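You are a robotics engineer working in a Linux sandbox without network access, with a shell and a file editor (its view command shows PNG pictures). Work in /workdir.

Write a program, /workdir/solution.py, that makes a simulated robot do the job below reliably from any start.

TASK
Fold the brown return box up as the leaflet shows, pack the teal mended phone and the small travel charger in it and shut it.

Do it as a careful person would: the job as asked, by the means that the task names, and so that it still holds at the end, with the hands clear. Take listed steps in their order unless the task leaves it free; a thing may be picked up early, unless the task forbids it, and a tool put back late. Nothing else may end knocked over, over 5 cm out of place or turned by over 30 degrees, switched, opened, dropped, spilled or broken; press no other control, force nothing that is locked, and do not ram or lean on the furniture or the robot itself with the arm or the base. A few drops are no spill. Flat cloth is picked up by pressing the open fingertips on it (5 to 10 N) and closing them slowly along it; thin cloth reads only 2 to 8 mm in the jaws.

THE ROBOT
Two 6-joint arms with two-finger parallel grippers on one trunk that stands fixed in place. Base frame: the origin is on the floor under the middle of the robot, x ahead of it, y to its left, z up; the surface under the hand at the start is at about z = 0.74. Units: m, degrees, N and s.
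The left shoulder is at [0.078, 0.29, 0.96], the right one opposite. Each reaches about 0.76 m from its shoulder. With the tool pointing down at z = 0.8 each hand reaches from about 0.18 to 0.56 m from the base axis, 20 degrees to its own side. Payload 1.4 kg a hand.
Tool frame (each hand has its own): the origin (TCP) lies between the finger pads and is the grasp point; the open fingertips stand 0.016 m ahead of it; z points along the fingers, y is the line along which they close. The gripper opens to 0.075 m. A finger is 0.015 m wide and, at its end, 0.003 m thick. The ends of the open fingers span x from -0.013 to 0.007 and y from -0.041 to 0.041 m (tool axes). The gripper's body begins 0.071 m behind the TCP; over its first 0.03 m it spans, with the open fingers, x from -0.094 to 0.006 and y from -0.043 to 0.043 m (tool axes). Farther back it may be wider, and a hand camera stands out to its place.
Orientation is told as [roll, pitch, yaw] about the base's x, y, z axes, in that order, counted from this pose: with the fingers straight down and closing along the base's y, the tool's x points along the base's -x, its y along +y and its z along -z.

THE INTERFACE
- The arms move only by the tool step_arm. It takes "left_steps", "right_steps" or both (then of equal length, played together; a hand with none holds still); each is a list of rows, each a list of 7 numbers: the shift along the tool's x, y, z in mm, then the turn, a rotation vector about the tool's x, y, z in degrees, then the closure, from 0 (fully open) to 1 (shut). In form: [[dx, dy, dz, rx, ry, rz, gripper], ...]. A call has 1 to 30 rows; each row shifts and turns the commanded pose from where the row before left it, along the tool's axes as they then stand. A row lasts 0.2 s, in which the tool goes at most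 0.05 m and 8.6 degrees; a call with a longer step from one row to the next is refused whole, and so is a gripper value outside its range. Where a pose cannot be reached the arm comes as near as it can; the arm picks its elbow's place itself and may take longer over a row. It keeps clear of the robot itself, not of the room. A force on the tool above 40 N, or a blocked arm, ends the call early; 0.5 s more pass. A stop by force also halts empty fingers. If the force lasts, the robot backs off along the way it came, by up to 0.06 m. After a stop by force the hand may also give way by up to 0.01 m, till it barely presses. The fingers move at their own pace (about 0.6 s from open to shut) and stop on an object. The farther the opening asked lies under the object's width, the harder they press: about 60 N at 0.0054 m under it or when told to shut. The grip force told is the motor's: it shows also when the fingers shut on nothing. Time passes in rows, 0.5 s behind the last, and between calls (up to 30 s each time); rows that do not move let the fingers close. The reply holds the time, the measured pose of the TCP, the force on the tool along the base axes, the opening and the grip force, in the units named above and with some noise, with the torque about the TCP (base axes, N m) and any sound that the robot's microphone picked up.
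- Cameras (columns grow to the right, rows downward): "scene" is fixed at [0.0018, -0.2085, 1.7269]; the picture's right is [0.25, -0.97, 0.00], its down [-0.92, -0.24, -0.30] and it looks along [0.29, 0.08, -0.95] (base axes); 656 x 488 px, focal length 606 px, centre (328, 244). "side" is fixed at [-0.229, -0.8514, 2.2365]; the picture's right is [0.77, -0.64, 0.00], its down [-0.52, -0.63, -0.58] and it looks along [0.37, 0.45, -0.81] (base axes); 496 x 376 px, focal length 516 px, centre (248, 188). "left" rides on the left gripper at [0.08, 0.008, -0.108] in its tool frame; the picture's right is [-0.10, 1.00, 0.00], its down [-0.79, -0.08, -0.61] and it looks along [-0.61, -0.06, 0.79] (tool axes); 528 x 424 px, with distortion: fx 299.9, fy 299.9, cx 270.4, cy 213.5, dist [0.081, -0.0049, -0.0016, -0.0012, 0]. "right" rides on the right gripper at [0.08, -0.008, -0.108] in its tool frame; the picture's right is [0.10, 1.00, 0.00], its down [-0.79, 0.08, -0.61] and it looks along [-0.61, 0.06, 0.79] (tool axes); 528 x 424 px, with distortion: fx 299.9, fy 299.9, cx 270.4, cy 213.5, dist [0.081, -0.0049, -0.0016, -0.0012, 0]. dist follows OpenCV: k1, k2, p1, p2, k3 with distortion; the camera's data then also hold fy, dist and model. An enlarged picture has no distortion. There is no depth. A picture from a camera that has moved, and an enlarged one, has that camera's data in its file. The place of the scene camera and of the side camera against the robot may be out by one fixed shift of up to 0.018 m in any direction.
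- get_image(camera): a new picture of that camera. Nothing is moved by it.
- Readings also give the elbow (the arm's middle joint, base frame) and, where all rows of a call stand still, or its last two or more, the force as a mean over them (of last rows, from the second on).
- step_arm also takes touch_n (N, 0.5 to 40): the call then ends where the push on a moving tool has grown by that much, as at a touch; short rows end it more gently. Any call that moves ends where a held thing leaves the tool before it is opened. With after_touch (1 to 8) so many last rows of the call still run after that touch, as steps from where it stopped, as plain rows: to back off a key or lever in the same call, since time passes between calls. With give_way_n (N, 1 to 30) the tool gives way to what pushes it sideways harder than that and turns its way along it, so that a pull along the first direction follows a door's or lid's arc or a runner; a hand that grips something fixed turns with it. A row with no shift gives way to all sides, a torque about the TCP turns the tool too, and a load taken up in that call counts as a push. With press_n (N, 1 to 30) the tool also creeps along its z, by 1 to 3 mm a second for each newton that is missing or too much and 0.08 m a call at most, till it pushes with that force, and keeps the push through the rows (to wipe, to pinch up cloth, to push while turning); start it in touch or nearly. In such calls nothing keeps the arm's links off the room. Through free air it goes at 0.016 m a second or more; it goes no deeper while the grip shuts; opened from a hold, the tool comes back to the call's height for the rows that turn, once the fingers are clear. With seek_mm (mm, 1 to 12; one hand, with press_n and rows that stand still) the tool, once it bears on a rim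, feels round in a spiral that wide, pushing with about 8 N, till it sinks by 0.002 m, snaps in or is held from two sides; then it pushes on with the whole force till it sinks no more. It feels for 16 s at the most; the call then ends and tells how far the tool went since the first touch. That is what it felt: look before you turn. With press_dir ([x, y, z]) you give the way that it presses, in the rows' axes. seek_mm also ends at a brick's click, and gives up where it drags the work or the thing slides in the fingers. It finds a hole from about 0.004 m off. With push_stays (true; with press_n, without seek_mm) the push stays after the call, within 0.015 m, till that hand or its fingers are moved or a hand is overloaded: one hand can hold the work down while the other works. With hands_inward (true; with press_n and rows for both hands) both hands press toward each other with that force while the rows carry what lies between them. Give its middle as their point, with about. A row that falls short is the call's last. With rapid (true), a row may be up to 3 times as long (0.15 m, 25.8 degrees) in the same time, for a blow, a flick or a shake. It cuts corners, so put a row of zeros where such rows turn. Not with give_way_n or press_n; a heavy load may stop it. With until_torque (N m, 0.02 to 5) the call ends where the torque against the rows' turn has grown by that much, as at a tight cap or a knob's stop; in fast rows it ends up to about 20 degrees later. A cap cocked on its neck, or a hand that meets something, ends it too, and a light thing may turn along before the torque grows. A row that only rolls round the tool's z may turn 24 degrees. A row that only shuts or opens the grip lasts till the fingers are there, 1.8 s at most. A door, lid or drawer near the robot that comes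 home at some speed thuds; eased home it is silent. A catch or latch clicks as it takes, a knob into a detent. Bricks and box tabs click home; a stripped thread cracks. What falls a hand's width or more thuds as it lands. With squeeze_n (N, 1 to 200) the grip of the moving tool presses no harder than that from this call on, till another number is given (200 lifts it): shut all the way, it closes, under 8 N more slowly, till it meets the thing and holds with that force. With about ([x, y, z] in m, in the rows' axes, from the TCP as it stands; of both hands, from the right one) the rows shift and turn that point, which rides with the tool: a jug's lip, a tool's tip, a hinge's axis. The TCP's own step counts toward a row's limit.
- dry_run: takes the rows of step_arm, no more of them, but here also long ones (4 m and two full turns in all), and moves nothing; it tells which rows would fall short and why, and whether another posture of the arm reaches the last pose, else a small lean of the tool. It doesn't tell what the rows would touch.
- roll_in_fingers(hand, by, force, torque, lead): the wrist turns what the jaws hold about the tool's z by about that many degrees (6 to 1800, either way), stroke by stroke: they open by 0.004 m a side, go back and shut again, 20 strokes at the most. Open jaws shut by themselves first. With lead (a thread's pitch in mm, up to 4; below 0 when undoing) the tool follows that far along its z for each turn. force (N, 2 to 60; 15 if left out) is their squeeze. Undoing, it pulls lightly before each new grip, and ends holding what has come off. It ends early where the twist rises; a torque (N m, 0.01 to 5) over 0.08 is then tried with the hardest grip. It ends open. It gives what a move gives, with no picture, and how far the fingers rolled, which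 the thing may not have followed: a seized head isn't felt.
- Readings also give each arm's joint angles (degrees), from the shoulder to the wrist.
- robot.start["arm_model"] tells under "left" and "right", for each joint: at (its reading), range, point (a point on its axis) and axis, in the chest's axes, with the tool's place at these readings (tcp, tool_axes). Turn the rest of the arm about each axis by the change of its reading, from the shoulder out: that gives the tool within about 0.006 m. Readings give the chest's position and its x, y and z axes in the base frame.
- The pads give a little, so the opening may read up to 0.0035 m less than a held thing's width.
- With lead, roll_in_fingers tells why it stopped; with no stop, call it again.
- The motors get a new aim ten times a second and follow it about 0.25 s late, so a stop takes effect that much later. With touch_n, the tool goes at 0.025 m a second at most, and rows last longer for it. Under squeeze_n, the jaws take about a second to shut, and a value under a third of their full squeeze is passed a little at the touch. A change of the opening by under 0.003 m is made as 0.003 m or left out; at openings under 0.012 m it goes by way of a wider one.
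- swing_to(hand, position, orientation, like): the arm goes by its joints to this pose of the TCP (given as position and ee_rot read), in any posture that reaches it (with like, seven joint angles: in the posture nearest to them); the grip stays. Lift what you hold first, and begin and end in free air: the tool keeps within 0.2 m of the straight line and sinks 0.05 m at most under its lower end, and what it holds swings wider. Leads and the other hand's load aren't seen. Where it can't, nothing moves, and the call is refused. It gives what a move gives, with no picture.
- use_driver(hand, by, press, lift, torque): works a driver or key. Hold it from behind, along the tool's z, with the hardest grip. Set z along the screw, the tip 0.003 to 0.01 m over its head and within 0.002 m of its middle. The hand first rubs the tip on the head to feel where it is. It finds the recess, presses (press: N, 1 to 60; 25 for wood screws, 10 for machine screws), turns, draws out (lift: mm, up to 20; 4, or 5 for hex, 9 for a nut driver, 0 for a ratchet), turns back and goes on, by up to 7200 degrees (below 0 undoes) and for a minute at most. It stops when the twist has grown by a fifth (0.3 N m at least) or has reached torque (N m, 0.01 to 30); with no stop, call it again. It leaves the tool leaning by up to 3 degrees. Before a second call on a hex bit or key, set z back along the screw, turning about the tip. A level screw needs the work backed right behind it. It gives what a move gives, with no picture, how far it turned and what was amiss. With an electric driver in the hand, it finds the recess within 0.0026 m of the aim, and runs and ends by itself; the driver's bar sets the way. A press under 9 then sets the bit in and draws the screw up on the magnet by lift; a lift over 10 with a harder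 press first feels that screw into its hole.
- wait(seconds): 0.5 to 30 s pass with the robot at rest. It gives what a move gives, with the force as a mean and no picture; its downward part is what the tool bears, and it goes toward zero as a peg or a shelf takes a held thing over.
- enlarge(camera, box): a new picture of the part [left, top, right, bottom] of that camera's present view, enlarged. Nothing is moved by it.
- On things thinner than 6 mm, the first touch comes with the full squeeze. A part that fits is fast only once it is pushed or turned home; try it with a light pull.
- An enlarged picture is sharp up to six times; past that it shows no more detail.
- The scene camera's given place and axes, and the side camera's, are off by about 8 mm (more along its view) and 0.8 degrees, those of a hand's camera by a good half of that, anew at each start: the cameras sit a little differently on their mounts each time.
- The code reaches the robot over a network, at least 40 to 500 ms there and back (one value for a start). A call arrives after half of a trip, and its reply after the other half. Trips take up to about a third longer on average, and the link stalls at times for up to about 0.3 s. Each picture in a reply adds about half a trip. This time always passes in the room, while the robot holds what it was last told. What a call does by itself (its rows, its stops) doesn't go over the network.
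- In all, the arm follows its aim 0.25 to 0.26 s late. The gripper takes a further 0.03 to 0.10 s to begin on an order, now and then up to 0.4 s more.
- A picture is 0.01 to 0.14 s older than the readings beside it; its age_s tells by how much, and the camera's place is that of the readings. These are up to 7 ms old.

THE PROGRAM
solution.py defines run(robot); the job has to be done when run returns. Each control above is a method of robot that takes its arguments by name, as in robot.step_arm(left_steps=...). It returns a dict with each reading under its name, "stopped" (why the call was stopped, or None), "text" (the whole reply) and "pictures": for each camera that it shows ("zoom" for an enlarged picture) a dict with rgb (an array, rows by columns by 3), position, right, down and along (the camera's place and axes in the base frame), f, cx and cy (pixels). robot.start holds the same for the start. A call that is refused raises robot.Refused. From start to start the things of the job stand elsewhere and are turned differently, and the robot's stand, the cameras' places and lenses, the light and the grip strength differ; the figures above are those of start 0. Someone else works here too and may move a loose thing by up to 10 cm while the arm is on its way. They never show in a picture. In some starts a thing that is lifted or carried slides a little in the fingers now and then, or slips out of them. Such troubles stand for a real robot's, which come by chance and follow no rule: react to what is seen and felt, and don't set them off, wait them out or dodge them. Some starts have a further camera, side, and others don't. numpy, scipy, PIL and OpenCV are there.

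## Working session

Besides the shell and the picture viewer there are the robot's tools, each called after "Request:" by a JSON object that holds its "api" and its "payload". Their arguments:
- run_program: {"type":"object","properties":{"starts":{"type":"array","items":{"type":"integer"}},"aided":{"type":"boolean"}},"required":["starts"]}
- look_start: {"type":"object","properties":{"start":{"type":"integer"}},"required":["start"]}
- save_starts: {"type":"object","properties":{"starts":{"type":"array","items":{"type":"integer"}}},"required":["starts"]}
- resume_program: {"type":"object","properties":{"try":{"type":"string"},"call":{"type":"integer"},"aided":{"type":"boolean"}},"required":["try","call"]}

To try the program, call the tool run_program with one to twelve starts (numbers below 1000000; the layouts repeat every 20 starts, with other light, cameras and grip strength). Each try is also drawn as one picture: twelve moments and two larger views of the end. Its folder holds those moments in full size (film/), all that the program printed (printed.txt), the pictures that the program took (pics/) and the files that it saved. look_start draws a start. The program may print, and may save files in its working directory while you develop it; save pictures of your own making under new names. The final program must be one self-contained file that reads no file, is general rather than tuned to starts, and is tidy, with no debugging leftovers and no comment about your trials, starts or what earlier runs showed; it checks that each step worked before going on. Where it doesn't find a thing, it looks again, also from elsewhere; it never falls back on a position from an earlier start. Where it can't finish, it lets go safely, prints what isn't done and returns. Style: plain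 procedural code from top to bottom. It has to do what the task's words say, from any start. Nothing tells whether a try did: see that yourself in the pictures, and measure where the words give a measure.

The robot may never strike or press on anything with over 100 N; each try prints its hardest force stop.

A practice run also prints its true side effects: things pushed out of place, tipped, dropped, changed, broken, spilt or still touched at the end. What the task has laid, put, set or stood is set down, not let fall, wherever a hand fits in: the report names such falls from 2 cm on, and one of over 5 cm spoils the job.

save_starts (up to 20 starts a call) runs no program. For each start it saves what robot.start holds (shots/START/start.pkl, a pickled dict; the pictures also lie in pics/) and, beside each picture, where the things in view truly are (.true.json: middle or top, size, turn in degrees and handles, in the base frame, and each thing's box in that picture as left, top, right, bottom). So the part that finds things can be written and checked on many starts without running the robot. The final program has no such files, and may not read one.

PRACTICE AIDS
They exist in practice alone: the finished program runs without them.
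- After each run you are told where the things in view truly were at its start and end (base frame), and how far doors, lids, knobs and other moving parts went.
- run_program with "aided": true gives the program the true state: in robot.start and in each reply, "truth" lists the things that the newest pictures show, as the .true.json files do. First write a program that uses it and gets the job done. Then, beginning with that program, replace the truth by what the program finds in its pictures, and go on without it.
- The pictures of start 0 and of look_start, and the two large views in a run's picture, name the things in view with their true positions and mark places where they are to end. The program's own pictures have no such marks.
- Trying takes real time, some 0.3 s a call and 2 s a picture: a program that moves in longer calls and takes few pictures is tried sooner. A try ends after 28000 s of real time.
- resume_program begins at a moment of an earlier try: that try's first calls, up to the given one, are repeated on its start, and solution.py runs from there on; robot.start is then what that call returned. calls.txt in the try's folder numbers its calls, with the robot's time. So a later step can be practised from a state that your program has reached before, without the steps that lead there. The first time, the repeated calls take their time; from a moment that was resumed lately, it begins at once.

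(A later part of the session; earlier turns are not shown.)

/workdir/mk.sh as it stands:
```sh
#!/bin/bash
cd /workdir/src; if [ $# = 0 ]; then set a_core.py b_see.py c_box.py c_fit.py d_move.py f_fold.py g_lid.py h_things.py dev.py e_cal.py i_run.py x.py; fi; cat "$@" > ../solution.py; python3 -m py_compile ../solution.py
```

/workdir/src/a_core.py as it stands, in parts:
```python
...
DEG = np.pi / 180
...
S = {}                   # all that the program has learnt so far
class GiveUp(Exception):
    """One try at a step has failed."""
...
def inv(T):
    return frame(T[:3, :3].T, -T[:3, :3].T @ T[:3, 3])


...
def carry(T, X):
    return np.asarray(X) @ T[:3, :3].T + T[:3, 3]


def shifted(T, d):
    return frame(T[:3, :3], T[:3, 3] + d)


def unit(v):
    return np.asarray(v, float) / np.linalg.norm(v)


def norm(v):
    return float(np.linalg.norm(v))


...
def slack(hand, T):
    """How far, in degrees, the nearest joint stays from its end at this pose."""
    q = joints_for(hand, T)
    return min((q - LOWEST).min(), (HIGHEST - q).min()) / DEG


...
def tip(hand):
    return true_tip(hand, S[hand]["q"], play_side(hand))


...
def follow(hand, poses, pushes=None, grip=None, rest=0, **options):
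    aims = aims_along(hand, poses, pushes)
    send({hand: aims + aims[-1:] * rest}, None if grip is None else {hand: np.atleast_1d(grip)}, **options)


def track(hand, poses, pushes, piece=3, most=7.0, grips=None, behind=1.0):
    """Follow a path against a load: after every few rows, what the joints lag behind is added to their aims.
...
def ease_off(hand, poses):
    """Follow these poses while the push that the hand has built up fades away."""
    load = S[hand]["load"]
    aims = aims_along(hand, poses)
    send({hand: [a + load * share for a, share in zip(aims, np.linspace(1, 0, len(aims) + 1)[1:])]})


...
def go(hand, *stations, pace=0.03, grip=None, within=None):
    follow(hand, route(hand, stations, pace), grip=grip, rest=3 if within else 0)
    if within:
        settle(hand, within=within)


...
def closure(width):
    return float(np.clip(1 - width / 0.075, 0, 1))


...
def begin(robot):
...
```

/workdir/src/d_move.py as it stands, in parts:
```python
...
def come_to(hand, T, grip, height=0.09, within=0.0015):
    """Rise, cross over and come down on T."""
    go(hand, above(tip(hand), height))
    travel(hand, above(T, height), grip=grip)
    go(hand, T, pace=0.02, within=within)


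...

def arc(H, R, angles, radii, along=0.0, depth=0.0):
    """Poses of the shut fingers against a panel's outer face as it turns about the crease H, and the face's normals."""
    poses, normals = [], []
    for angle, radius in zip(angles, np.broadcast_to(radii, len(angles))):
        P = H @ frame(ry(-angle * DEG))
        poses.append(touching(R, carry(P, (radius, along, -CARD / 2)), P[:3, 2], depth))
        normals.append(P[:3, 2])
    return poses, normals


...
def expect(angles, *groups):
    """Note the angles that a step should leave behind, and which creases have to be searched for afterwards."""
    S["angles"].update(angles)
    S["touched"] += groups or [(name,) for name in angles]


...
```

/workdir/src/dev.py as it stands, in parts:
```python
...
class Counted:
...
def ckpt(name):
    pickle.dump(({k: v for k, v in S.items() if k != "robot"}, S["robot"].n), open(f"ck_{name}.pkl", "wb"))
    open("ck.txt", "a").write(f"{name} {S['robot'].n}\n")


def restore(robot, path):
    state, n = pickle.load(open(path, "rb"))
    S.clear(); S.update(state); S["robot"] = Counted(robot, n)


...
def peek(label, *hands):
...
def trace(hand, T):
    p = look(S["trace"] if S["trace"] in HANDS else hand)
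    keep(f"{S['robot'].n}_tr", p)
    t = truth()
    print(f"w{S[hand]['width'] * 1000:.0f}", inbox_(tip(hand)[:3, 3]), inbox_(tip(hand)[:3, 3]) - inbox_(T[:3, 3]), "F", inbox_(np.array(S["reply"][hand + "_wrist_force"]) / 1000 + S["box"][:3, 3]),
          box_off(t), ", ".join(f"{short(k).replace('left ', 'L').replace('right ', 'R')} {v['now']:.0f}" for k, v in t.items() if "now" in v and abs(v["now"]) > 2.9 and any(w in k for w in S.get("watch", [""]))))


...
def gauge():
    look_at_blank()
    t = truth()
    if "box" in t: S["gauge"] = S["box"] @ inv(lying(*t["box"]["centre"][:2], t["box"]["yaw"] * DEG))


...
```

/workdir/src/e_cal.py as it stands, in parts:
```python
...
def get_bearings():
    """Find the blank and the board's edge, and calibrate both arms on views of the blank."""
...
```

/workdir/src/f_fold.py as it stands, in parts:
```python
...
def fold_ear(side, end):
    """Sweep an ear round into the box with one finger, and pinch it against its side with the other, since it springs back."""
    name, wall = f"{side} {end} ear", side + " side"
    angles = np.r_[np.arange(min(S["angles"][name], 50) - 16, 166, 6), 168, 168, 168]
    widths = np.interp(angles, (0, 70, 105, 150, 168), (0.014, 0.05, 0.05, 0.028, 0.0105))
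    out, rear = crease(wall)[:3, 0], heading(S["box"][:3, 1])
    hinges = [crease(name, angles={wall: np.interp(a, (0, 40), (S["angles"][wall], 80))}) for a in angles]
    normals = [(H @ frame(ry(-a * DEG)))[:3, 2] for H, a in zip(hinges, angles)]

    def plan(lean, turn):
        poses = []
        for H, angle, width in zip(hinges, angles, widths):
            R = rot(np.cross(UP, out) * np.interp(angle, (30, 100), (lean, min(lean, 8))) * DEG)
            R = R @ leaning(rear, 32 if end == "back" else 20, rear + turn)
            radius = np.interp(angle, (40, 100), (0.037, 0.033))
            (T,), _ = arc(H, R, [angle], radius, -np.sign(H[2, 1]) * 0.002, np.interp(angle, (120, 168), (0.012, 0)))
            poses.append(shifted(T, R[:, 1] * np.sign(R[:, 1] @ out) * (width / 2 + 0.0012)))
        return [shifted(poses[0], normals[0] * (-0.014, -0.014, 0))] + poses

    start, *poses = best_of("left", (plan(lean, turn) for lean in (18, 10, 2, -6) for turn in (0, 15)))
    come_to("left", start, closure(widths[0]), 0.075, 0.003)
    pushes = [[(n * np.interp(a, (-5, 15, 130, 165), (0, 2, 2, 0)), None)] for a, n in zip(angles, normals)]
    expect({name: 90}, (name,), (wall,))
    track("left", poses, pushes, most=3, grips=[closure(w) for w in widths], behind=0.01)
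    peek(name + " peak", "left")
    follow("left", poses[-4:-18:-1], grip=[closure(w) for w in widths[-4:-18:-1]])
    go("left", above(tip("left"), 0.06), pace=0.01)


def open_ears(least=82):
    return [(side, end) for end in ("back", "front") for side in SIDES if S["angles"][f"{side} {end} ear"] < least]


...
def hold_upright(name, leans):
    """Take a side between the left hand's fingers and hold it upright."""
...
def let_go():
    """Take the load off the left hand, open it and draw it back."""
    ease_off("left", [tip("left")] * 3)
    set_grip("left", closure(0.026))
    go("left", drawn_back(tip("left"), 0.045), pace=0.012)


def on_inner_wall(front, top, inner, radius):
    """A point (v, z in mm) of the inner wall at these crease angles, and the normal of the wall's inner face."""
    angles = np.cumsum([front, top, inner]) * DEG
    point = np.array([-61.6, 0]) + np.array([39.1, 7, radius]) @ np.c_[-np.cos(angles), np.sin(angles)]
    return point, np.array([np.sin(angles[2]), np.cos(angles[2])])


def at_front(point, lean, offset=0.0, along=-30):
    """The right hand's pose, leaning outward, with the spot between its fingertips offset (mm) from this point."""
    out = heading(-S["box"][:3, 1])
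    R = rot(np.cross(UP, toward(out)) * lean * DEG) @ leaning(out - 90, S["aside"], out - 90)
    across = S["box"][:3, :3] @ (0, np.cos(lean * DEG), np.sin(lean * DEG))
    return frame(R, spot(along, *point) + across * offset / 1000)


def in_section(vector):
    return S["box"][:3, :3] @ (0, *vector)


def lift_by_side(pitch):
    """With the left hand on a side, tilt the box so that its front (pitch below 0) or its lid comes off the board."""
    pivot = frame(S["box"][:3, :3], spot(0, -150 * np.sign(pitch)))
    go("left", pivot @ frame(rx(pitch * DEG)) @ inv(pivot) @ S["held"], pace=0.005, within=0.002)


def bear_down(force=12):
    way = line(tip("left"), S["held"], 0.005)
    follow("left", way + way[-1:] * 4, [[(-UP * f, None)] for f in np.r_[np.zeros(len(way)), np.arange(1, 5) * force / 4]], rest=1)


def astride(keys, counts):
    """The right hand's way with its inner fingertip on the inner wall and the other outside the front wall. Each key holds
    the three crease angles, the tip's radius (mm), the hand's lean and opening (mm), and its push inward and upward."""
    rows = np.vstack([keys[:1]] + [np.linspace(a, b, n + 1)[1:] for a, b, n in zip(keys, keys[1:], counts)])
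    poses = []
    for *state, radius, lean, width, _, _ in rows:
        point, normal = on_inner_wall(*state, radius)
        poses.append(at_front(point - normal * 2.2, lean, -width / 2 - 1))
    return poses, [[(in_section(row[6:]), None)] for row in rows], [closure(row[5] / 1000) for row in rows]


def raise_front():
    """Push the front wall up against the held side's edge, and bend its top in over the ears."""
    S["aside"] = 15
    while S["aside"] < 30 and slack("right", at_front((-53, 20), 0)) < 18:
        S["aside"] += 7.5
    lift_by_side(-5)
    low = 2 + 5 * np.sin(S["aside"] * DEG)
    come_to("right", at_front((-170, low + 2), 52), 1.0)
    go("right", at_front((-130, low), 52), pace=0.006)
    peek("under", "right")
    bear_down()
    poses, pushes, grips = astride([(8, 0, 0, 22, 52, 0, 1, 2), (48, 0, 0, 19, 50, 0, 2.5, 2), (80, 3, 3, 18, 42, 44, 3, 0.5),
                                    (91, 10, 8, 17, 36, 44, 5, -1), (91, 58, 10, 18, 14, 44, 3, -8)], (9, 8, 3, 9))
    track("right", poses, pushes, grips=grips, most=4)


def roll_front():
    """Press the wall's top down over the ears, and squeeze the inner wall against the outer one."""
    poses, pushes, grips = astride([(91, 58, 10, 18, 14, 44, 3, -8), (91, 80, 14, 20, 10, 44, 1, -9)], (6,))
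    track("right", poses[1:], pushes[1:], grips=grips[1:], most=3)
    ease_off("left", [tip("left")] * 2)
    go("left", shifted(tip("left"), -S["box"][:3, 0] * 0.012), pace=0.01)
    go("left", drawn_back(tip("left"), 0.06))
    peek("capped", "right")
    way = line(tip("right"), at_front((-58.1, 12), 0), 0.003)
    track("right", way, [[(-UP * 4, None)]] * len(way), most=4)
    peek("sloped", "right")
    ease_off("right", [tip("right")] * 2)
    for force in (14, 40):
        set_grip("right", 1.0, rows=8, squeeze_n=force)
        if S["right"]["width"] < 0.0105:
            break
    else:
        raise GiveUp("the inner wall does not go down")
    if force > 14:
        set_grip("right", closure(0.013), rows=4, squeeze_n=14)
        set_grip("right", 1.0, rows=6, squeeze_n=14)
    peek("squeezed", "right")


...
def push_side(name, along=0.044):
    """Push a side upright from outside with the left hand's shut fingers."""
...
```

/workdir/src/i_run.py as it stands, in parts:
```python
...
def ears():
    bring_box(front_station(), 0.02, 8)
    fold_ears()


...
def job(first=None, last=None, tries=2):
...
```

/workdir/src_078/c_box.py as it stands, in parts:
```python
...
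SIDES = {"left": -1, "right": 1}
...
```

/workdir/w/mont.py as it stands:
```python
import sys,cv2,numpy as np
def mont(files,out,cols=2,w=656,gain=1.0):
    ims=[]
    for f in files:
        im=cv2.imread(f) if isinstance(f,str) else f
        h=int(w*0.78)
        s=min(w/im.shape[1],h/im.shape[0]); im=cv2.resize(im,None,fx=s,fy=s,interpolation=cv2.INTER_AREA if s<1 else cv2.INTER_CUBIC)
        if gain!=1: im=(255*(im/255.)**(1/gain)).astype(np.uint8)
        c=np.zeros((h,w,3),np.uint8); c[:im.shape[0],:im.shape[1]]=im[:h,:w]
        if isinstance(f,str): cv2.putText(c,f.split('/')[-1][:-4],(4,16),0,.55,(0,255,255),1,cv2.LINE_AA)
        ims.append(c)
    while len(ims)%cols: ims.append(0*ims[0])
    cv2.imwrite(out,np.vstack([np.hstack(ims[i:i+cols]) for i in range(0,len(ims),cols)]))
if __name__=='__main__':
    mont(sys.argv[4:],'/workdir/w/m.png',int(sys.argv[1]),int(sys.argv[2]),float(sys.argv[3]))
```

View /workdir/w/m.png

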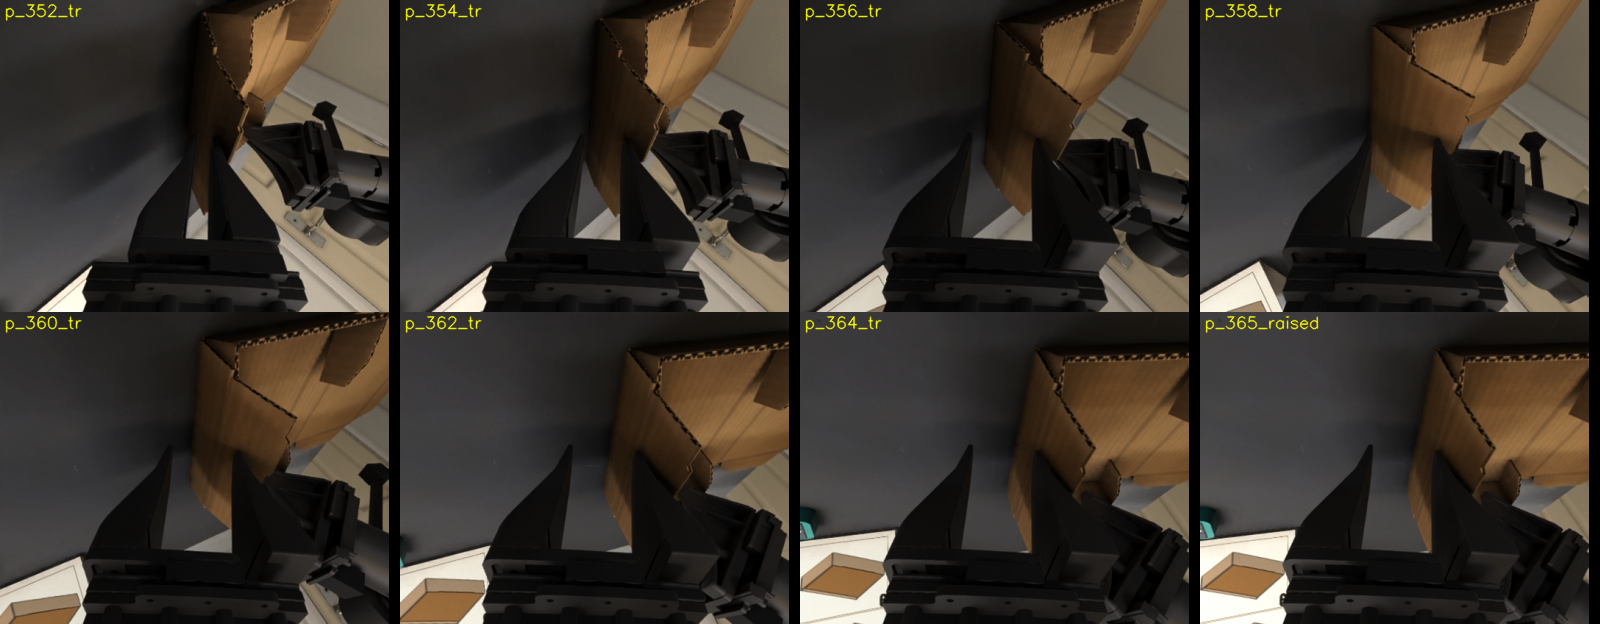

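```bash
cd /workdir && python3 - <<'E'
p='src/f_fold.py'; s=open(p).read()
old=s[s.index("    poses, pushes, grips = astride([(8, 0, 0, 22, 52, 0, 1, 2)"):s.index("def roll_front")]
new='''    poses, pushes, grips = astride([(8, 0, 0, 23, 52, 0, 1, 2), (48, 0, 0, 21, 50, 0, 2, 1.5), (80, 3, 3, 20, 42, 44, 2.5, 0.5),
                                    (90, 5, 4, 20, 38, 44, 3, 0)], (9, 8, 3))
    track("right", poses, pushes, grips=grips, most=4)
    poses, pushes, grips = astride([(91, 10, 8, 20, 36, 44, 6, -1), (91, 58, 12, 19, 14, 44, 3, -7)], (9,))
    track("right", poses, pushes, piece=2, most=8, behind=0.004)


'''
s=s.replace(old,new)
open(p,'w').write(s)
E
cat runs/086_start6/ck.txt
cat > src/x.py <<'E'


def run(robot):
    restore(robot, "/workdir/runs/086_start6/ck_station.pkl")
    S["peeks"] = ["raised", "pushed", "capped", "sloped", "squeezed"]
    S["watch"] = ["front", "top", "inner", "side"]
    hold_upright("right side", (35, 30))
    S["trace"] = "right"
    raise_front()
    peek("raised", "right", "left")
    ckpt("raised")
    let_go()
    push_side("left side")
    peek("pushed", "right", "left")
    ckpt("pushed")
    roll_front()
    ckpt("squeezed")
E
./mk.sh
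```

```text
station 315
```

Request:
{"api": "resume_program", "payload": {"try": "086_start6", "call": 315, "aided": true}}

```text
start 6: the program ran to its end; ended at 586 s after 110 calls; force stops 0; side effects: return box roll is still touched; return box inner is still touched; picture: runs/087_start6/film.png
truly, at the start (base frame, m): brown return box middle [0.405, 0.143, 0.747], turned -92.0 degrees; teal mended phone middle [0.484, -0.181, 0.754], turned -107.0 degrees; brown return box inside top [0.407, 0.143, 0.749], turned -92.0 degrees; small travel charger middle [0.29, -0.237, 0.757], turned 96.0 degrees; brown return box left front ear middle [0.327, 0.247, 0.747], turned to -0.0 degrees (shut 90.0, open 0.0); brown return box left side middle [0.409, 0.244, 0.747], turned to -0.0 degrees (shut 90.0, open 0.0); brown return box inner wall middle [0.278, 0.148, 0.747], turned to 0.0 degrees (shut 90.0, open 0.0); brown return box left back ear middle [0.489, 0.241, 0.747], turned to 0.0 degrees (shut 90.0, open 0.0); brown return box wall top middle [0.301, 0.147, 0.747], turned to 0.0 degrees (shut 90.0, open 0.0); brown return box front wall middle [0.324, 0.146, 0.747], turned to -0.0 degrees (shut 90.0, open 0.0)
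truly, at the end (base frame, m): brown return box middle [0.402, 0.168, 0.747], turned 3.0 degrees; teal mended phone middle [0.484, -0.18, 0.754], turned -107.0 degrees; brown return box inside top [0.402, 0.17, 0.749], turned 3.0 degrees; small travel charger middle [0.29, -0.236, 0.757], turned 96.0 degrees; brown return box left front ear middle [0.34, 0.107, 0.773], turned to 88.8 degrees (shut 90.0, open 0.0); brown return box inner wall middle [0.405, 0.091, 0.809], turned to 5.2 degrees (shut 90.0, open 0.0); brown return box wall top middle [0.405, 0.091, 0.787], turned to 17.2 degrees (shut 90.0, open 0.0); brown return box front wall middle [0.405, 0.099, 0.766], turned to 66.7 degrees (shut 90.0, open 0.0); brown return box left back ear middle [0.333, 0.223, 0.773], turned to 92.5 degrees (shut 90.0, open 0.0); brown return box left side middle [0.314, 0.165, 0.766], turned to 72.0 degrees (shut 90.0, open 0.0); brown return box right front ear middle [0.47, 0.115, 0.774], turned to 95.0 degrees (shut 90.0, open 0.0); brown return box left lid wing middle [0.303, 0.324, 0.745], turned to 1.0 degrees (shut 90.0, open 0.0); brown return box back wall middle [0.398, 0.25, 0.747], turned to -1.0 degrees (shut 90.0, open 0.0); brown return box right side middle [0.49, 0.172, 0.766], turned to 68.6 degrees (shut 90.0, open 0.0); brown return box lid middle [0.395, 0.326, 0.745], turned to -0.6 degrees (shut 90.0, open 0.0); brown return box right back ear middle [0.467, 0.226, 0.773], turned to 99.1 degrees (shut 90.0, open 0.0)
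truly, parts that move: brown return box left front ear turns from 90 (shut) to 0 (open) degrees: -0 at the start, -0 to 107.5 on the way, 88.8 at the end; brown return box left side turns from 90 (shut) to 0 (open) degrees: -0 at the start, -0 to 92.5 on the way, 72 at the end; brown return box inner wall turns from 90 (shut) to 0 (open) degrees: 0 at the start, 0 to 12.9 on the way, 5.2 at the end; brown return box left back ear turns from 90 (shut) to 0 (open) degrees: 0 at the start, 0 to 92.7 on the way, 92.5 at the end; brown return box wall top turns from 90 (shut) to 0 (open) degrees: 0 at the start, -0.2 to 22 on the way, 17.2 at the end; brown return box front wall turns from 90 (shut) to 0 (open) degrees: -0 at the start, -0 to 92 on the way, 66.7 at the end; brown return box lid flap turns from 90 (shut) to 0 (open) degrees: -0 at the start, -0 to -0 on the way, -0 at the end; brown return box left lid wing turns from 90 (shut) to 0 (open) degrees: 1 at the start, 1 to 1 on the way, 1 at the end
de 72
w44 [-29.  -65.8  47.2] [ 1.  -1.1 -2.8] F [-0.2 -0.2  1.4] box+1+4-1t0 Rside 91, top 7, Lfront ear 94, front 57, Rfront ear 95, Lside 72
w44 [-34.2 -75.2  39.1] [ -4.2 -13.2  -8.9] F [-1.8 -1.3  0.6] box+2+4-1t0 Rside 91, top 7, Lfront ear 94, front 52, Rfront ear 95, Lside 72
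w44 [-34.7 -68.7  42.9] [-4.7 -6.7 -5.1] F [-3.3 -3.6  1.1] box+2+3-0t0 Rside 91, Lfront ear 94, top 7, front 56, Rfront ear 95, Lside 72
w44 [-31.9 -66.5  45. ] [-1.9 -4.4 -2.9] F [-1.6 -1.5  0.8] box+2+3-0t0 Rside 91, top 7, Lfront ear 94, front 58, Rfront ear 95, Lside 72
w44 [-31.1 -65.2  45.5] [-1.1 -3.2 -2.4] F [-1.9 -1.4  1.4] box+2+3-0t0 Rside 91, top 7, Lfront ear 94, front 59, Rfront ear 95, Lside 72
w44 [-29.1 -60.8  47.5] [ 0.9  1.2 -0.5] F [-0.8 -0.7  0.3] box+2+3-0t0 Rside 91, top 7, Lfront ear 94, front 63, Rfront ear 95, Lside 72
w44 [-28.8 -57.8  45.6] [1.2 2.2 0.2] F [-1.3 -2.2  0.8] box+2+3-0t0 Rside 91, top 7, Lfront ear 94, front 65, Lside 72, Rfront ear 95
raised rtip [-28.8 -57.8  45.6] w 43.5 F [-1.2 -2.3  0.8] ltip [82.3 31.6 15.2] w 2.1 F [-0.7  1.  15.4] box+2+3-0t0 | RbkE 99, Rside 91, top 7, LfrE 94, fr 65, Lside 72, RfrE 95, LbkE 93 
pushed rtip [-28.9 -58.6  44.9] w 43.5 F [-2.3 -2.3  0.7] ltip [-62.6  43.2  34.5] w 0.0 F [-2.  -0.1  0.2] box+31+13-4t1 | LfrE 93, Lside 76, LbkE 93, top 7, fr 56, RfrE 95, RbkE 99, Rside 69 
w44 [-24.3 -55.7  30.9] [  5.7   2.6 -10.6] F [-0.1 -2.2  3.3] box+31+13-4t0 Lfront ear 108, Lside 89, top 7, front 57, Rfront ear 95, Rside 69
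w44 [-27.7 -58.6  33.3] [ 2.3 -2.1 -3.4] F [ 0.7 -2.   4.5] box+31+13-4t0 Lfront ear 103, Lside 86, top 7, front 57, Rfront ear 95, Rside 69
capped rtip [-27.  -60.4  32.8] w 43.7 F [ 0.6 -1.   4.9] box+31+13-4t0 | LfrE 99, top 7, fr 56, Lside 87, LbkE 93, RfrE 95, Rside 69, RbkE 99 
w44 [-22.9 -59.9  31.8] [ 5.3 -0.4  6.8] F [-2.2 -4.3  8.2] box+31+13-4t0 Lfront ear 99, top 7, front 58, Lside 92, Rfront ear 95, Rside 69
w43 [-23.2 -59.7  32.9] [ 6.1 -1.1 15.7] F [-2.  -6.  12.4] box+31+13-4t0 Lfront ear 99, top 7, front 60, Lside 92, Rfront ear 95, Rside 69
w43 [-23.6 -59.3  33.1] [ 6.4 -1.2 21.1] F [-2.4 -7.  18.8] box+31+13-4t0 Lfront ear 99, top 7, front 62, Lside 92, Rfront ear 95, Rside 69
sloped rtip [-23.6 -59.3  33.1] w 43.3 F [-2.  -7.1 18.8] box+31+13-4t0 | LfrE 99, top 7, fr 62, Lside 92, LbkE 93, RfrE 95, Rside 69, RbkE 99 
squeezed rtip [-17.4 -56.2  36.2] w 2.7 F [0.2 0.6 2.6] box+27+22-0t0 | LfrE 89, inner 5, top 17, fr 67, LbkE 92, Lside 72, RfrE 95, Rside 69, RbkE 99
```

```bash
cd /workdir && cat runs/087_start6/printed.txt | cut -c1-200 | head -20; python3 w/mont.py 4 400 0.7 $(ls runs/087_start6/p_3*_tr.png | head -16)
```

```text
w0 [ -29.5 -127.7   18. ] [0.5 0.8 0.9] F [ 0.5 -1.8 -2.8] box+2+2-0t2 Rside 92, inner 7, top 8, front 16, Lfront ear 93, Rfront ear 95, Lside 72
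w0 [ -29.2 -121.8   31.6] [0.8 0.3 0.1] F [ 0.5 -1.  -4.3] box+2+2-0t2 Rside 92, inner 7, top 8, front 25, Lfront ear 93, Rfront ear 95, Lside 72
w0 [ -29.3 -113.7   43. ] [ 0.7 -1.2 -1. ] F [ 0.2 -2.2 -3. ] box+2+2-0t2 Rside 92, inner 7, top 8, front 35, Lfront ear 93, Rfront ear 95, Lside 72
w11 [ -29.5 -103.9   50.3] [0.5 0.7 0.5] F [-0.  -3.4 -1.3] box+2+3-0t2 Rside 92, inner 6, top 7, front 52, Lfront ear 93, Rfront ear 95, Lside 72
w27 [-30.8 -97.4  50.3] [-0.8  0.2 -0.8] F [ 0.6 -2.6 -1.6] box+2+3-0t0 Rside 91, inner 6, top 7, Lfront ear 93, front 64, Rfront ear 95, Lside 72
w43 [-30.7 -87.6  51.9] [-0.7  2.4  2. ] F [-1.3 -3.2 -0.2] box+2+3-0t1 Rside 91, inner 5, top 6, Lfront ear 93, front 78, Rfront ear 95, Lside 72
w44 [-30.1 -73.4  57.7] [-0.1  4.8  5.7] F [-1.5 -2.9  0.1] box+2+3-0t0 Rside 90, inner 5, top 6, Lfront ear 93, front 90, Rfront ear 95, Lside 72
w43 [-31.3 -60.8  57.6] [-1.3 11.   5.5] F [-1.9 -4.6  2.2] box+2+3-0t0 Rside 90, inner 12, top 16, Lfront ear 95, front 92, Rfront ear 112, Lside 72
w44 [-31.2 -61.6  58. ] [-1.2 10.2  5.9] F [-1.8 -4.5  2.4] box+2+3-0t0 Rside 91, inner 12, top 16, Lfront ear 95, front 92, Rfront ear 113, Lside 72
w44 [-31.  -62.6  57.3] [-1.   9.1  5.2] F [-2.3 -3.1  2.2] box+2+3-0t0 Rside 91, inner 11, top 16, Lfront ear 95, front 92, Rfront ear 113, Lside 72
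w44 [-28.9 -69.9  54.3] [1.1 1.9 2.2] F [-1.1 -1.6  3.5] box+2+3-0t0 Rside 91, inner 7, top 12, Lfront ear 94, front 92, Rfront ear 110, Lside 72
w44 [-31.5 -85.9  38.2] [ -1.5 -17.8 -13.2] F [-2.  -2.6  1.5] box+2+3-0t0 Rside 91, top 6, Lfront ear 94, front 85, Rfront ear 95, Lside 72
w43 [-33.  -84.8  36.9] [ -3.  -16.8 -14.6] F [-0.2 -3.8  0.5] box+2+3-0t0 Rside 91, top 6, Lfront ear 94, front 87, Rfront ear 95, Lside 72
w43 [-32.9 -80.6  39.2] [ -2.9 -12.6 -12.3] F [-1.6 -4.  -0.3] box+2+3-0t1 Rside 91, top 6, Lfront ear 94, front 91, Rfront ear 95, Lside 72
w43 [-33.4 -79.2  39.6] [ -3.4 -11.2 -11.8] F [-1.9 -6.2 -2.4] box+2+3-0t1 Rside 91, top 7, Lfront ear 94, front 91, Rfront ear 97, Lside 72
w43 [-33.5 -76.3  41.5] [-3.5 -8.3 -9.9] F [-0.6 -6.  -0.5] box+1+4-1t2 Rside 92, top 8, Lfront ear 94, front 92, Rfront ear 109, Lside 72
w43 [-28.3 -49.8  66.1] [ 1.7 15.  16.1] F [-1.8 -3.9  1.4] box+1+5-1t0 Rside 91, top 7, Lfront ear 95, front 82, Rfront ear 109, Lside 72
w44 [-28.1 -42.2  69.9] [ 1.9 22.6 19.9] F [-2.2 -2.7  0. ] box+1+5-1t0 Rside 91, top 7, Lfront ear 94, front 84, Rfront ear 95, Lside 72
w44 [-27.8 -53.9  57.8] [ 2.2 10.8  7.8] F [-1.4 -1.1  0.9] box+1+4-1t0 Rside 91, top 7, Lfront ear 94, front 70, Rfront ear 95, Lside 72
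w44 [-29.2 -59.9  50.5] [0.8 4.8 0.5] F [-0.3 -0.6  1.4] box+1+4-1t0 Rside 91, top 7, Lfront ear 94, front 63, Rfront ear 95, Lside 72
```

View /workdir/w/m.png

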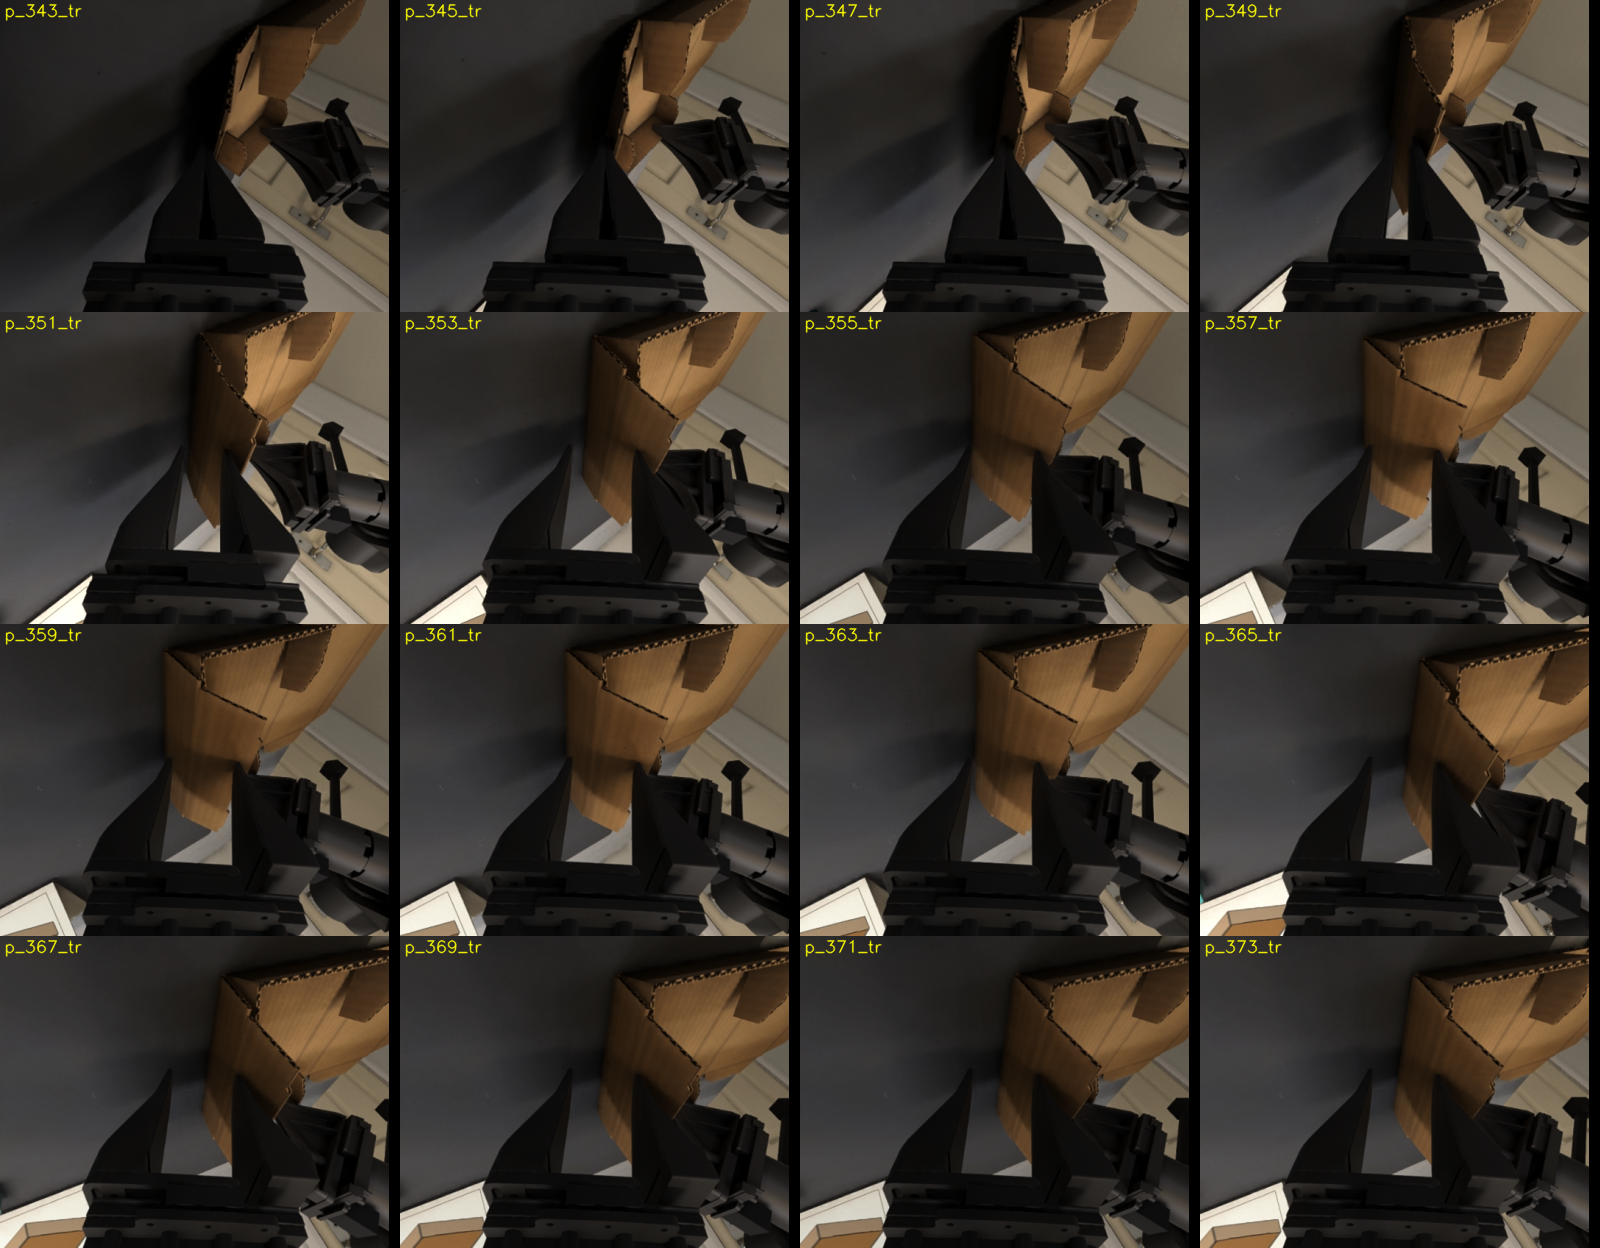

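```bash
cd /workdir && python3 - <<'E'
p='src/d_move.py'; s=open(p).read()
s=s.replace('''def arc(H, R,''','''def turn_by_force(hand, poses, pushes, force, most):
    """Turn a panel with a push that grows till the crease yields; the path waits for the fingertip. Returns the push needed."""
    points = np.array([point for (_, point), in pushes])
    own, reached = carry(inv(poses[0]), points[0]), -1
    while force <= most:
        i = np.linalg.norm(points - carry(tip(hand), own), axis=1).argmin()
        if S.get("trace"): print(i, round(force, 1), end=" "); trace(hand, poses[i])
        if i == len(poses) - 1:
            return force
        force, reached = force + 0.7 * (i <= reached), max(i, reached)
        ahead = np.minimum([i + 1, i + 2], len(poses) - 1)
        follow(hand, [poses[k] for k in ahead], [[(unit(way) * force, point) for way, point in pushes[k]] for k in ahead])
    raise GiveUp("a crease does not yield")


def arc(H, R,''')
open(p,'w').write(s)
p='src/f_fold.py'; s=open(p).read()
old=s[s.index("def astride("):s.index("    ease_off(\"left\", [tip(\"left\")] * 2)\n    go(\"left\", shifted(tip(\"left\"), -S")]
new='''def astride(keys, counts):
    """The right hand's way with its inner fingertip on the inner wall and the other outside the front wall.
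    Each key holds the three crease angles, the tip's radius (mm), and the hand's lean and opening (mm)."""
    rows = np.vstack([keys[:1]] + [np.linspace(a, b, n + 1)[1:] for a, b, n in zip(keys, keys[1:], counts)])
    poses, pushes = [], []
    for *state, radius, lean, width in rows:
        point, normal = on_inner_wall(*state, radius)
        poses.append(at_front(point - normal * 2.2, lean, -width / 2 - 1))
        pushes.append([(in_section(normal) * 2.4, at_front(point - normal * 2.2, lean)[:3, 3])])
    return poses, pushes, [closure(row[5] / 1000) for row in rows]


def raise_front():
    """Push the front wall up against the held side's edge, and bend its top in over the ears."""
    S["aside"] = 15
    while S["aside"] < 30 and slack("right", at_front((-53, 20), 0)) < 18:
        S["aside"] += 7.5
    lift_by_side(-5)
    low = 2 + 5 * np.sin(S["aside"] * DEG)
    come_to("right", at_front((-170, low + 2), 52), 1.0)
    go("right", at_front((-130, low), 52), pace=0.006)
    peek("under", "right")
    bear_down()
    poses, pushes, grips = astride([(8, 0, 0, 22, 52, 0), (48, 5, 5, 20, 50, 0), (80, 6, 5, 19, 42, 44), (90, 6, 5, 19, 38, 44)], (9, 8, 3))
    track("right", poses, pushes, grips=grips, most=4)
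    ckpt("upright")
    S["box"] = shifted(S["box"], S["box"][:3, 1] * ((tip("left") - S["held"])[:3, 3] @ S["box"][:3, 1]))
    poses, pushes, _ = astride([(91, 6, 5, 19, 38, 44), (91, 16, 12, 19, 33, 44), (91, 58, 12, 19, 14, 44)], (3, 9))
    S["push"] = turn_by_force("right", poses, pushes, 3.5, 14)


def roll_front():
    """Press the wall's top down over the ears, and squeeze the inner wall against the outer one."""
    poses, pushes, _ = astride([(91, 58, 12, 19, 14, 44), (91, 80, 14, 20, 10, 44)], (5,))
    turn_by_force("right", poses, pushes, S["push"], 18)
'''
s=s.replace(old,new)
open(p,'w').write(s)
E
./mk.sh
```

```text
(no output)
```

Request:
{"api": "resume_program", "payload": {"try": "086_start6", "call": 315, "aided": true}}

```text
start 6: the program ran to its end; ended at 588 s after 110 calls; force stops 0; side effects: return box inner is still touched; picture: runs/088_start6/film.png
truly, at the start (base frame, m): brown return box middle [0.405, 0.143, 0.747], turned -92.0 degrees; teal mended phone middle [0.484, -0.181, 0.754], turned -107.0 degrees; brown return box inside top [0.407, 0.143, 0.749], turned -92.0 degrees; small travel charger middle [0.29, -0.237, 0.757], turned 96.0 degrees; brown return box left front ear middle [0.327, 0.247, 0.747], turned to -0.0 degrees (shut 90.0, open 0.0); brown return box left side middle [0.409, 0.244, 0.747], turned to -0.0 degrees (shut 90.0, open 0.0); brown return box inner wall middle [0.278, 0.148, 0.747], turned to 0.0 degrees (shut 90.0, open 0.0); brown return box left back ear middle [0.489, 0.241, 0.747], turned to 0.0 degrees (shut 90.0, open 0.0); brown return box wall top middle [0.301, 0.147, 0.747], turned to 0.0 degrees (shut 90.0, open 0.0); brown return box front wall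 middle [0.324, 0.146, 0.747], turned to -0.0 degrees (shut 90.0, open 0.0)
truly, at the end (base frame, m): brown return box middle [0.386, 0.15, 0.747], turned -3.0 degrees; teal mended phone middle [0.484, -0.18, 0.754], turned -107.0 degrees; brown return box inside top [0.386, 0.152, 0.749], turned -3.0 degrees; small travel charger middle [0.29, -0.236, 0.757], turned 96.0 degrees; brown return box inner wall middle [0.384, 0.111, 0.791], turned to 4.7 degrees (shut 90.0, open 0.0); brown return box wall top middle [0.382, 0.088, 0.787], turned to 82.3 degrees (shut 90.0, open 0.0); brown return box left front ear middle [0.324, 0.097, 0.769], turned to 93.6 degrees (shut 90.0, open 0.0); brown return box front wall middle [0.382, 0.087, 0.767], turned to 84.6 degrees (shut 90.0, open 0.0); brown return box left side middle [0.303, 0.155, 0.767], turned to 85.8 degrees (shut 90.0, open 0.0); brown return box left back ear middle [0.329, 0.211, 0.768], turned to 92.6 degrees (shut 90.0, open 0.0); brown return box right front ear middle [0.443, 0.094, 0.769], turned to 104.0 degrees (shut 90.0, open 0.0); brown return box left lid wing middle [0.304, 0.315, 0.747], turned to 1.0 degrees (shut 90.0, open 0.0); brown return box right side middle [0.469, 0.145, 0.767], turned to 84.3 degrees (shut 90.0, open 0.0); brown return box back wall middle [0.391, 0.231, 0.747], turned to -0.1 degrees (shut 90.0, open 0.0); brown return box right back ear middle [0.451, 0.201, 0.769], turned to 99.0 degrees (shut 90.0, open 0.0); brown return box lid middle [0.395, 0.307, 0.747], turned to -0.6 degrees (shut 90.0, open 0.0)
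truly, parts that move: brown return box left front ear turns from 90 (shut) to 0 (open) degrees: -0 at the start, -0 to 110.4 on the way, 93.6 at the end; brown return box left side turns from 90 (shut) to 0 (open) degrees: -0 at the start, -0 to 92.4 on the way, 85.8 at the end; brown return box inner wall turns from 90 (shut) to 0 (open) degrees: 0 at the start, 0 to 13.7 on the way, 4.7 at the end; brown return box left back ear turns from 90 (shut) to 0 (open) degrees: 0 at the start, 0 to 92.7 on the way, 92.6 at the end; brown return box wall top turns from 90 (shut) to 0 (open) degrees: 0 at the start, -0.1 to 87.5 on the way, 82.3 at the end; brown return box front wall turns from 90 (shut) to 0 (open) degrees: -0 at the start, -0 to 92 on the way, 84.6 at the end; brown return box left lid wing turns from 90 (shut) to 0 (open) degrees: 1 at the start, 1 to 1 on the way, 1 at the end; brown return box lid flap turns from 90 (shut) to 0 (open) degrees: -0 at the start, -0 to -0 on the way, -0 at the end
9  43.3] w 43.5 F [ 0.3 -2.2  5. ] ltip [-74.2  44.2  30.5] w 0.0 F [-2.6 -0.6  0.8] box+8-1-5t0 | LbkE 93, top 59, inner 8, LfrE 100, fr 91, Lside 92, RfrE 106, Rside 78, RbkE 99 
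1 4.9 w44 [-28.4 -59.9  43.3] [ 1.6 -0.9 -0.6] F [ 0.2 -2.2  5. ] box+8-1-5t0 top 59, inner 8, Lfront ear 100, front 91, Lside 92, Rfront ear 106, Rside 78
2 4.9 w44 [-28.  -59.2  41.8] [ 2.  -1.1 -0.3] F [-1.  -3.3  6.9] box+8-1-5t0 top 61, inner 10, Lfront ear 100, front 91, Lside 92, Rfront ear 107, Rside 79
2 4.9 w44 [-27.6 -58.8  41.5] [ 2.4 -0.7 -0.7] F [-1.6 -3.2  7.3] box+8-1-5t0 top 63, inner 11, Lfront ear 100, front 91, Lside 92, Rfront ear 108, Rside 80
3 5.6 w44 [-27.  -58.1  41.3] [ 3.  -0.7  1. ] F [-2.  -2.8  7.8] box+8-1-5t0 top 65, inner 12, Lfront ear 100, front 91, Lside 92, Rfront ear 108, Rside 80
3 5.6 w44 [-27.2 -58.1  40.2] [ 2.8 -0.7 -0.1] F [-1.1 -2.5  8.3] box+8-1-6t0 top 67, inner 12, Lfront ear 100, front 90, Lside 92, Rfront ear 108, Rside 81
3 6.3 w44 [-27.1 -58.2  40. ] [ 2.9 -0.8 -0.4] F [ 0.6 -1.4  7.3] box+9-0-6t0 top 68, inner 12, Lfront ear 100, front 90, Lside 92, Rfront ear 109, Rside 82
4 7.0 w44 [-26.8 -57.6  38.7] [ 3.2 -0.7  0.2] F [-1.2 -1.6  9. ] box+9-0-6t0 top 70, inner 13, Lfront ear 100, front 90, Lside 92, Rfront ear 109, Rside 82
4 7.0 w44 [-27.  -56.8  38.2] [ 3.   0.  -0.3] F [ 0.5 -2.1  7.9] box+9-0-6t0 top 72, inner 13, Lfront ear 100, front 90, Lside 92, Rfront ear 109, Rside 83
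5 7.7 w44 [-26.5 -56.3  37.3] [3.5 0.2 0.7] F [1.9 1.2 9.2] box+10+1-6t0 top 74, inner 14, Lfront ear 100, front 89, Lside 92, Rfront ear 109, Rside 84
capped rtip [-26.1 -56.1  36.6] w 43.8 F [2.6 1.  6.8] box+10+1-6t0 | top 78, LfrE 94, inner 11, fr 89, Lside 87, LbkE 93, RfrE 110, Rside 85, RbkE 99 
w44 [-25.7 -53.5  36. ] [1.7 3.3 7.6] F [-2.3 -2.6  7.3] box+10+1-6t0 top 80, Lfront ear 97, inner 10, front 91, Lside 87, Rfront ear 113, Rside 87
w44 [-25.1 -52.   34.4] [ 3.7  5.4 14.2] F [-2.7 -3.1  9.7] box+10+1-6t0 top 85, Lfront ear 97, inner 12, front 91, Lside 88, Rfront ear 114, Rside 91
w43 [-24.9 -52.   33.7] [ 5.1  6.1 21.7] F [-2.3 -4.6 16.4] box+10+1-6t0 top 87, Lfront ear 97, inner 13, front 91, Lside 89, Rfront ear 114, Rside 92
sloped rtip [-24.9 -52.   33.7] w 43.4 F [-2.  -4.7 16.4] box+10+1-6t0 | top 87, LfrE 97, inner 13, fr 91, Lside 89, LbkE 93, RfrE 114, Rside 92, RbkE 99 
squeezed rtip [-22.2 -44.6  42.7] w 0.0 F [-0.6  0.5  4.7] box+10+3-6t0 | inner 5, top 82, LfrE 94, fr 85, Lside 86, LbkE 93, RfrE 104, Rside 84, RbkE 99
```

```bash
cd /workdir && cat runs/088_start6/printed.txt | sed 's/front ear/fE/g' | cut -c1-190 | head -24; cat runs/088_start6/ck.txt
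```

```text
w0 [ -28.3 -127.6   18.1] [ 1.7 -0.2  0.4] F [-0.2 -1.4 -3.2] box+2-0-0t2 inner 7, Rside 92, top 8, front 17, LfE 93, RfE 95, Lside 72
w0 [ -27.9 -118.6   34.6] [2.1 1.6 1.4] F [-0.1 -0.6 -3.5] box+2-0-0t2 inner 7, Rside 92, top 8, front 30, LfE 93, RfE 95, Lside 72
w0 [ -28.6 -112.2   43.7] [ 1.4 -2.9 -2.3] F [ 0.5 -1.8 -3.4] box+2-0-0t2 inner 6, Rside 92, top 8, front 39, LfE 93, RfE 95, Lside 72
w11 [ -29.5 -100.8   51.2] [0.5 0.4 0.3] F [ 1.4 -2.2 -3.2] box+1-0-0t2 inner 5, Rside 92, top 6, front 57, LfE 93, RfE 95, Lside 72
w27 [-31.4 -94.   50. ] [-1.4  0.6 -1.1] F [ 1.1 -2.3 -2.1] box+1-0-0t0 Rside 91, inner 5, top 6, LfE 93, front 70, RfE 95, Lside 72
w44 [-33.6 -87.8  50.2] [-3.6  0.   1. ] F [-2.5 -2.8  0.5] box+1-0-0t0 Rside 90, inner 5, top 6, LfE 93, front 81, RfE 95, Lside 72
w44 [-33.6 -76.4  52.1] [-3.6  1.1  1.1] F [-4.  -3.2  1.2] box+1-0-0t0 Rside 90, inner 5, top 6, LfE 93, front 91, RfE 95, Lside 72
0 3.5 w44 [-33.6 -78.   52.1] [-3.6 -1.6  1.2] F [-4.  -3.2  1.2] box+1-2-0t0 Rside 90, inner 5, top 6, LfE 93, front 91, RfE 95, Lside 72
1 3.5 w43 [-30.6 -74.3  50.1] [-0.6  0.2 -1. ] F [-2.4 -5.4  2.1] box+1-2-0t0 Rside 90, inner 9, top 11, LfE 94, front 92, RfE 106, Lside 72
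2 3.5 w43 [-31.1 -74.5  49.7] [-1.1 -1.8 -1.4] F [-2.2 -5.2  3.1] box+1-2-0t0 Rside 90, inner 9, top 12, LfE 94, front 92, RfE 112, Lside 72
2 3.5 w43 [-31.2 -73.1  50. ] [-1.2 -0.4 -1.1] F [-2.  -6.7  4.8] box+1-2-0t0 Rside 90, inner 10, top 14, LfE 95, front 92, RfE 114, Lside 72
3 4.2 w43 [-31.2 -72.2  49.7] [-1.2 -1.4 -1.2] F [-2.9 -6.1  4. ] box+1-1-1t0 Rside 90, inner 11, top 15, LfE 95, front 92, RfE 116, Lside 72
4 4.2 w43 [-31.1 -70.7  49.5] [-1.1 -1.3 -1.4] F [-2.  -5.9  3.3] box+1-1-1t0 Rside 90, top 19, inner 11, LfE 96, front 92, RfE 117, Lside 72
5 4.2 w43 [-31.  -69.6  49.6] [-1.  -1.7 -0.9] F [-2.3 -6.   3.2] box+2-1-1t0 Rside 91, top 22, inner 11, LfE 97, front 92, RfE 117, Lside 72
6 4.2 w43 [-31.1 -68.1  49.1] [-1.1 -1.6 -1.1] F [-2.4 -6.1  4.7] box+2-1-1t0 Rside 91, top 27, inner 11, LfE 98, front 92, RfE 117, Lside 72
7 4.2 w43 [-30.9 -66.9  48.8] [-0.9 -1.7 -0.8] F [-2.  -5.1  4.6] box+2-1-1t0 Rside 91, top 31, inner 12, LfE 99, front 92, RfE 117, Lside 72
8 4.2 w44 [-31.1 -66.3  48.5] [-1.1 -2.4 -0.5] F [-2.6 -4.6  5.8] box+2-1-1t0 Rside 91, top 33, inner 12, LfE 100, front 92, RfE 117, Lside 72
8 4.2 w44 [-30.9 -65.9  49.1] [-0.9 -2.   0.1] F [-2.4 -5.1  5.7] box+2-1-1t0 Rside 91, top 35, inner 13, LfE 100, front 92, RfE 117, Lside 73
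9 4.9 w44 [-30.9 -64.1  46.8] [-0.9 -1.3 -1.4] F [-2.3 -4.9  5.6] box+2-1-1t0 Rside 91, top 41, inner 12, LfE 103, front 92, RfE 117, Lside 73
11 4.9 w44 [-30.5 -62.7  44.9] [-0.5 -1.9 -1.6] F [-0.7 -2.9  4.9] box+2-1-1t0 Rside 91, top 48, inner 12, LfE 106, front 92, RfE 116, Lside 74
12 4.9 w44 [-30.4 -62.   44.2] [-0.4 -2.  -1.2] F [-1.5 -4.4  6.1] box+2-1-1t0 Rside 91, top 53, inner 11, LfE 109, front 92, RfE 114, Lside 74
raised rtip [-30.4 -62.   44.2] w 43.5 F [-1.2 -4.5  6.1] ltip [82.4 27.6 18.6] w 2.1 F [-1.1  3.3 17.2] box+2-1-1t0 | RbkE 99, Rside 91, top 53, inner 11, LfrE 109, fr 92, RfrE 114, Lside 7
pushed rtip [-28.4 -59.9  43.3] w 43.5 F [ 0.3 -2.2  5. ] ltip [-74.2  44.2  30.5] w 0.0 F [-2.6 -0.6  0.8] box+8-1-5t0 | LbkE 93, top 59, inner 8, LfrE 100, fr 91, Lside 92, RfrE 106, Rside
1 4.9 w44 [-28.4 -59.9  43.3] [ 1.6 -0.9 -0.6] F [ 0.2 -2.2  5. ] box+8-1-5t0 top 59, inner 8, LfE 100, front 91, Lside 92, RfE 106, Rside 78
upright 356
raised 384
pushed 394
squeezed 425
```

```bash
cd /workdir && python3 - <<'E'
p='src/f_fold.py'; s=open(p).read()
s=s.replace('''    angles = np.r_[np.arange(min(S["angles"][name], 50) - 16, 166, 6), 168, 168, 168]
''','''    peak = 168 if end == "back" else 134
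    angles = np.r_[np.arange(min(S["angles"][name], 50) - 16, peak - 2, 6), peak, peak, peak]
''')
s=s.replace('''    expect({name: 90}, (name,), (wall,))''','''    expect({name: 0.54 * peak}, (name,), (wall,))''')
s=s.replace('''    follow("left", poses[-4:-18:-1], grip=[closure(w) for w in widths[-4:-18:-1]])
''','''    back = np.nonzero(angles > 0.54 * peak - 12)[0][-4::-1]
    follow("left", [poses[i] for i in back], grip=[closure(w) for w in widths[back]])
''')
s=s.replace('''def open_ears(least=82):
    return [(side, end) for end in ("back", "front") for side in SIDES if S["angles"][f"{side} {end} ear"] < least]
''','''def open_ears():
    return [(side, end) for end, least in (("back", 82), ("front", 55)) for side in SIDES if S["angles"][f"{side} {end} ear"] < least]
''')
open(p,'w').write(s)
E
cat > src/x.py <<'E'


def run(robot):
    begin(Counted(robot))
    get_bearings()
    gauge()
    ckpt("cal")
    S["peeks"] = ["slot", "raised", "capped", "sloped", "squeezed"]
    job()
E
./mk.sh
```

```text
(no output)
```

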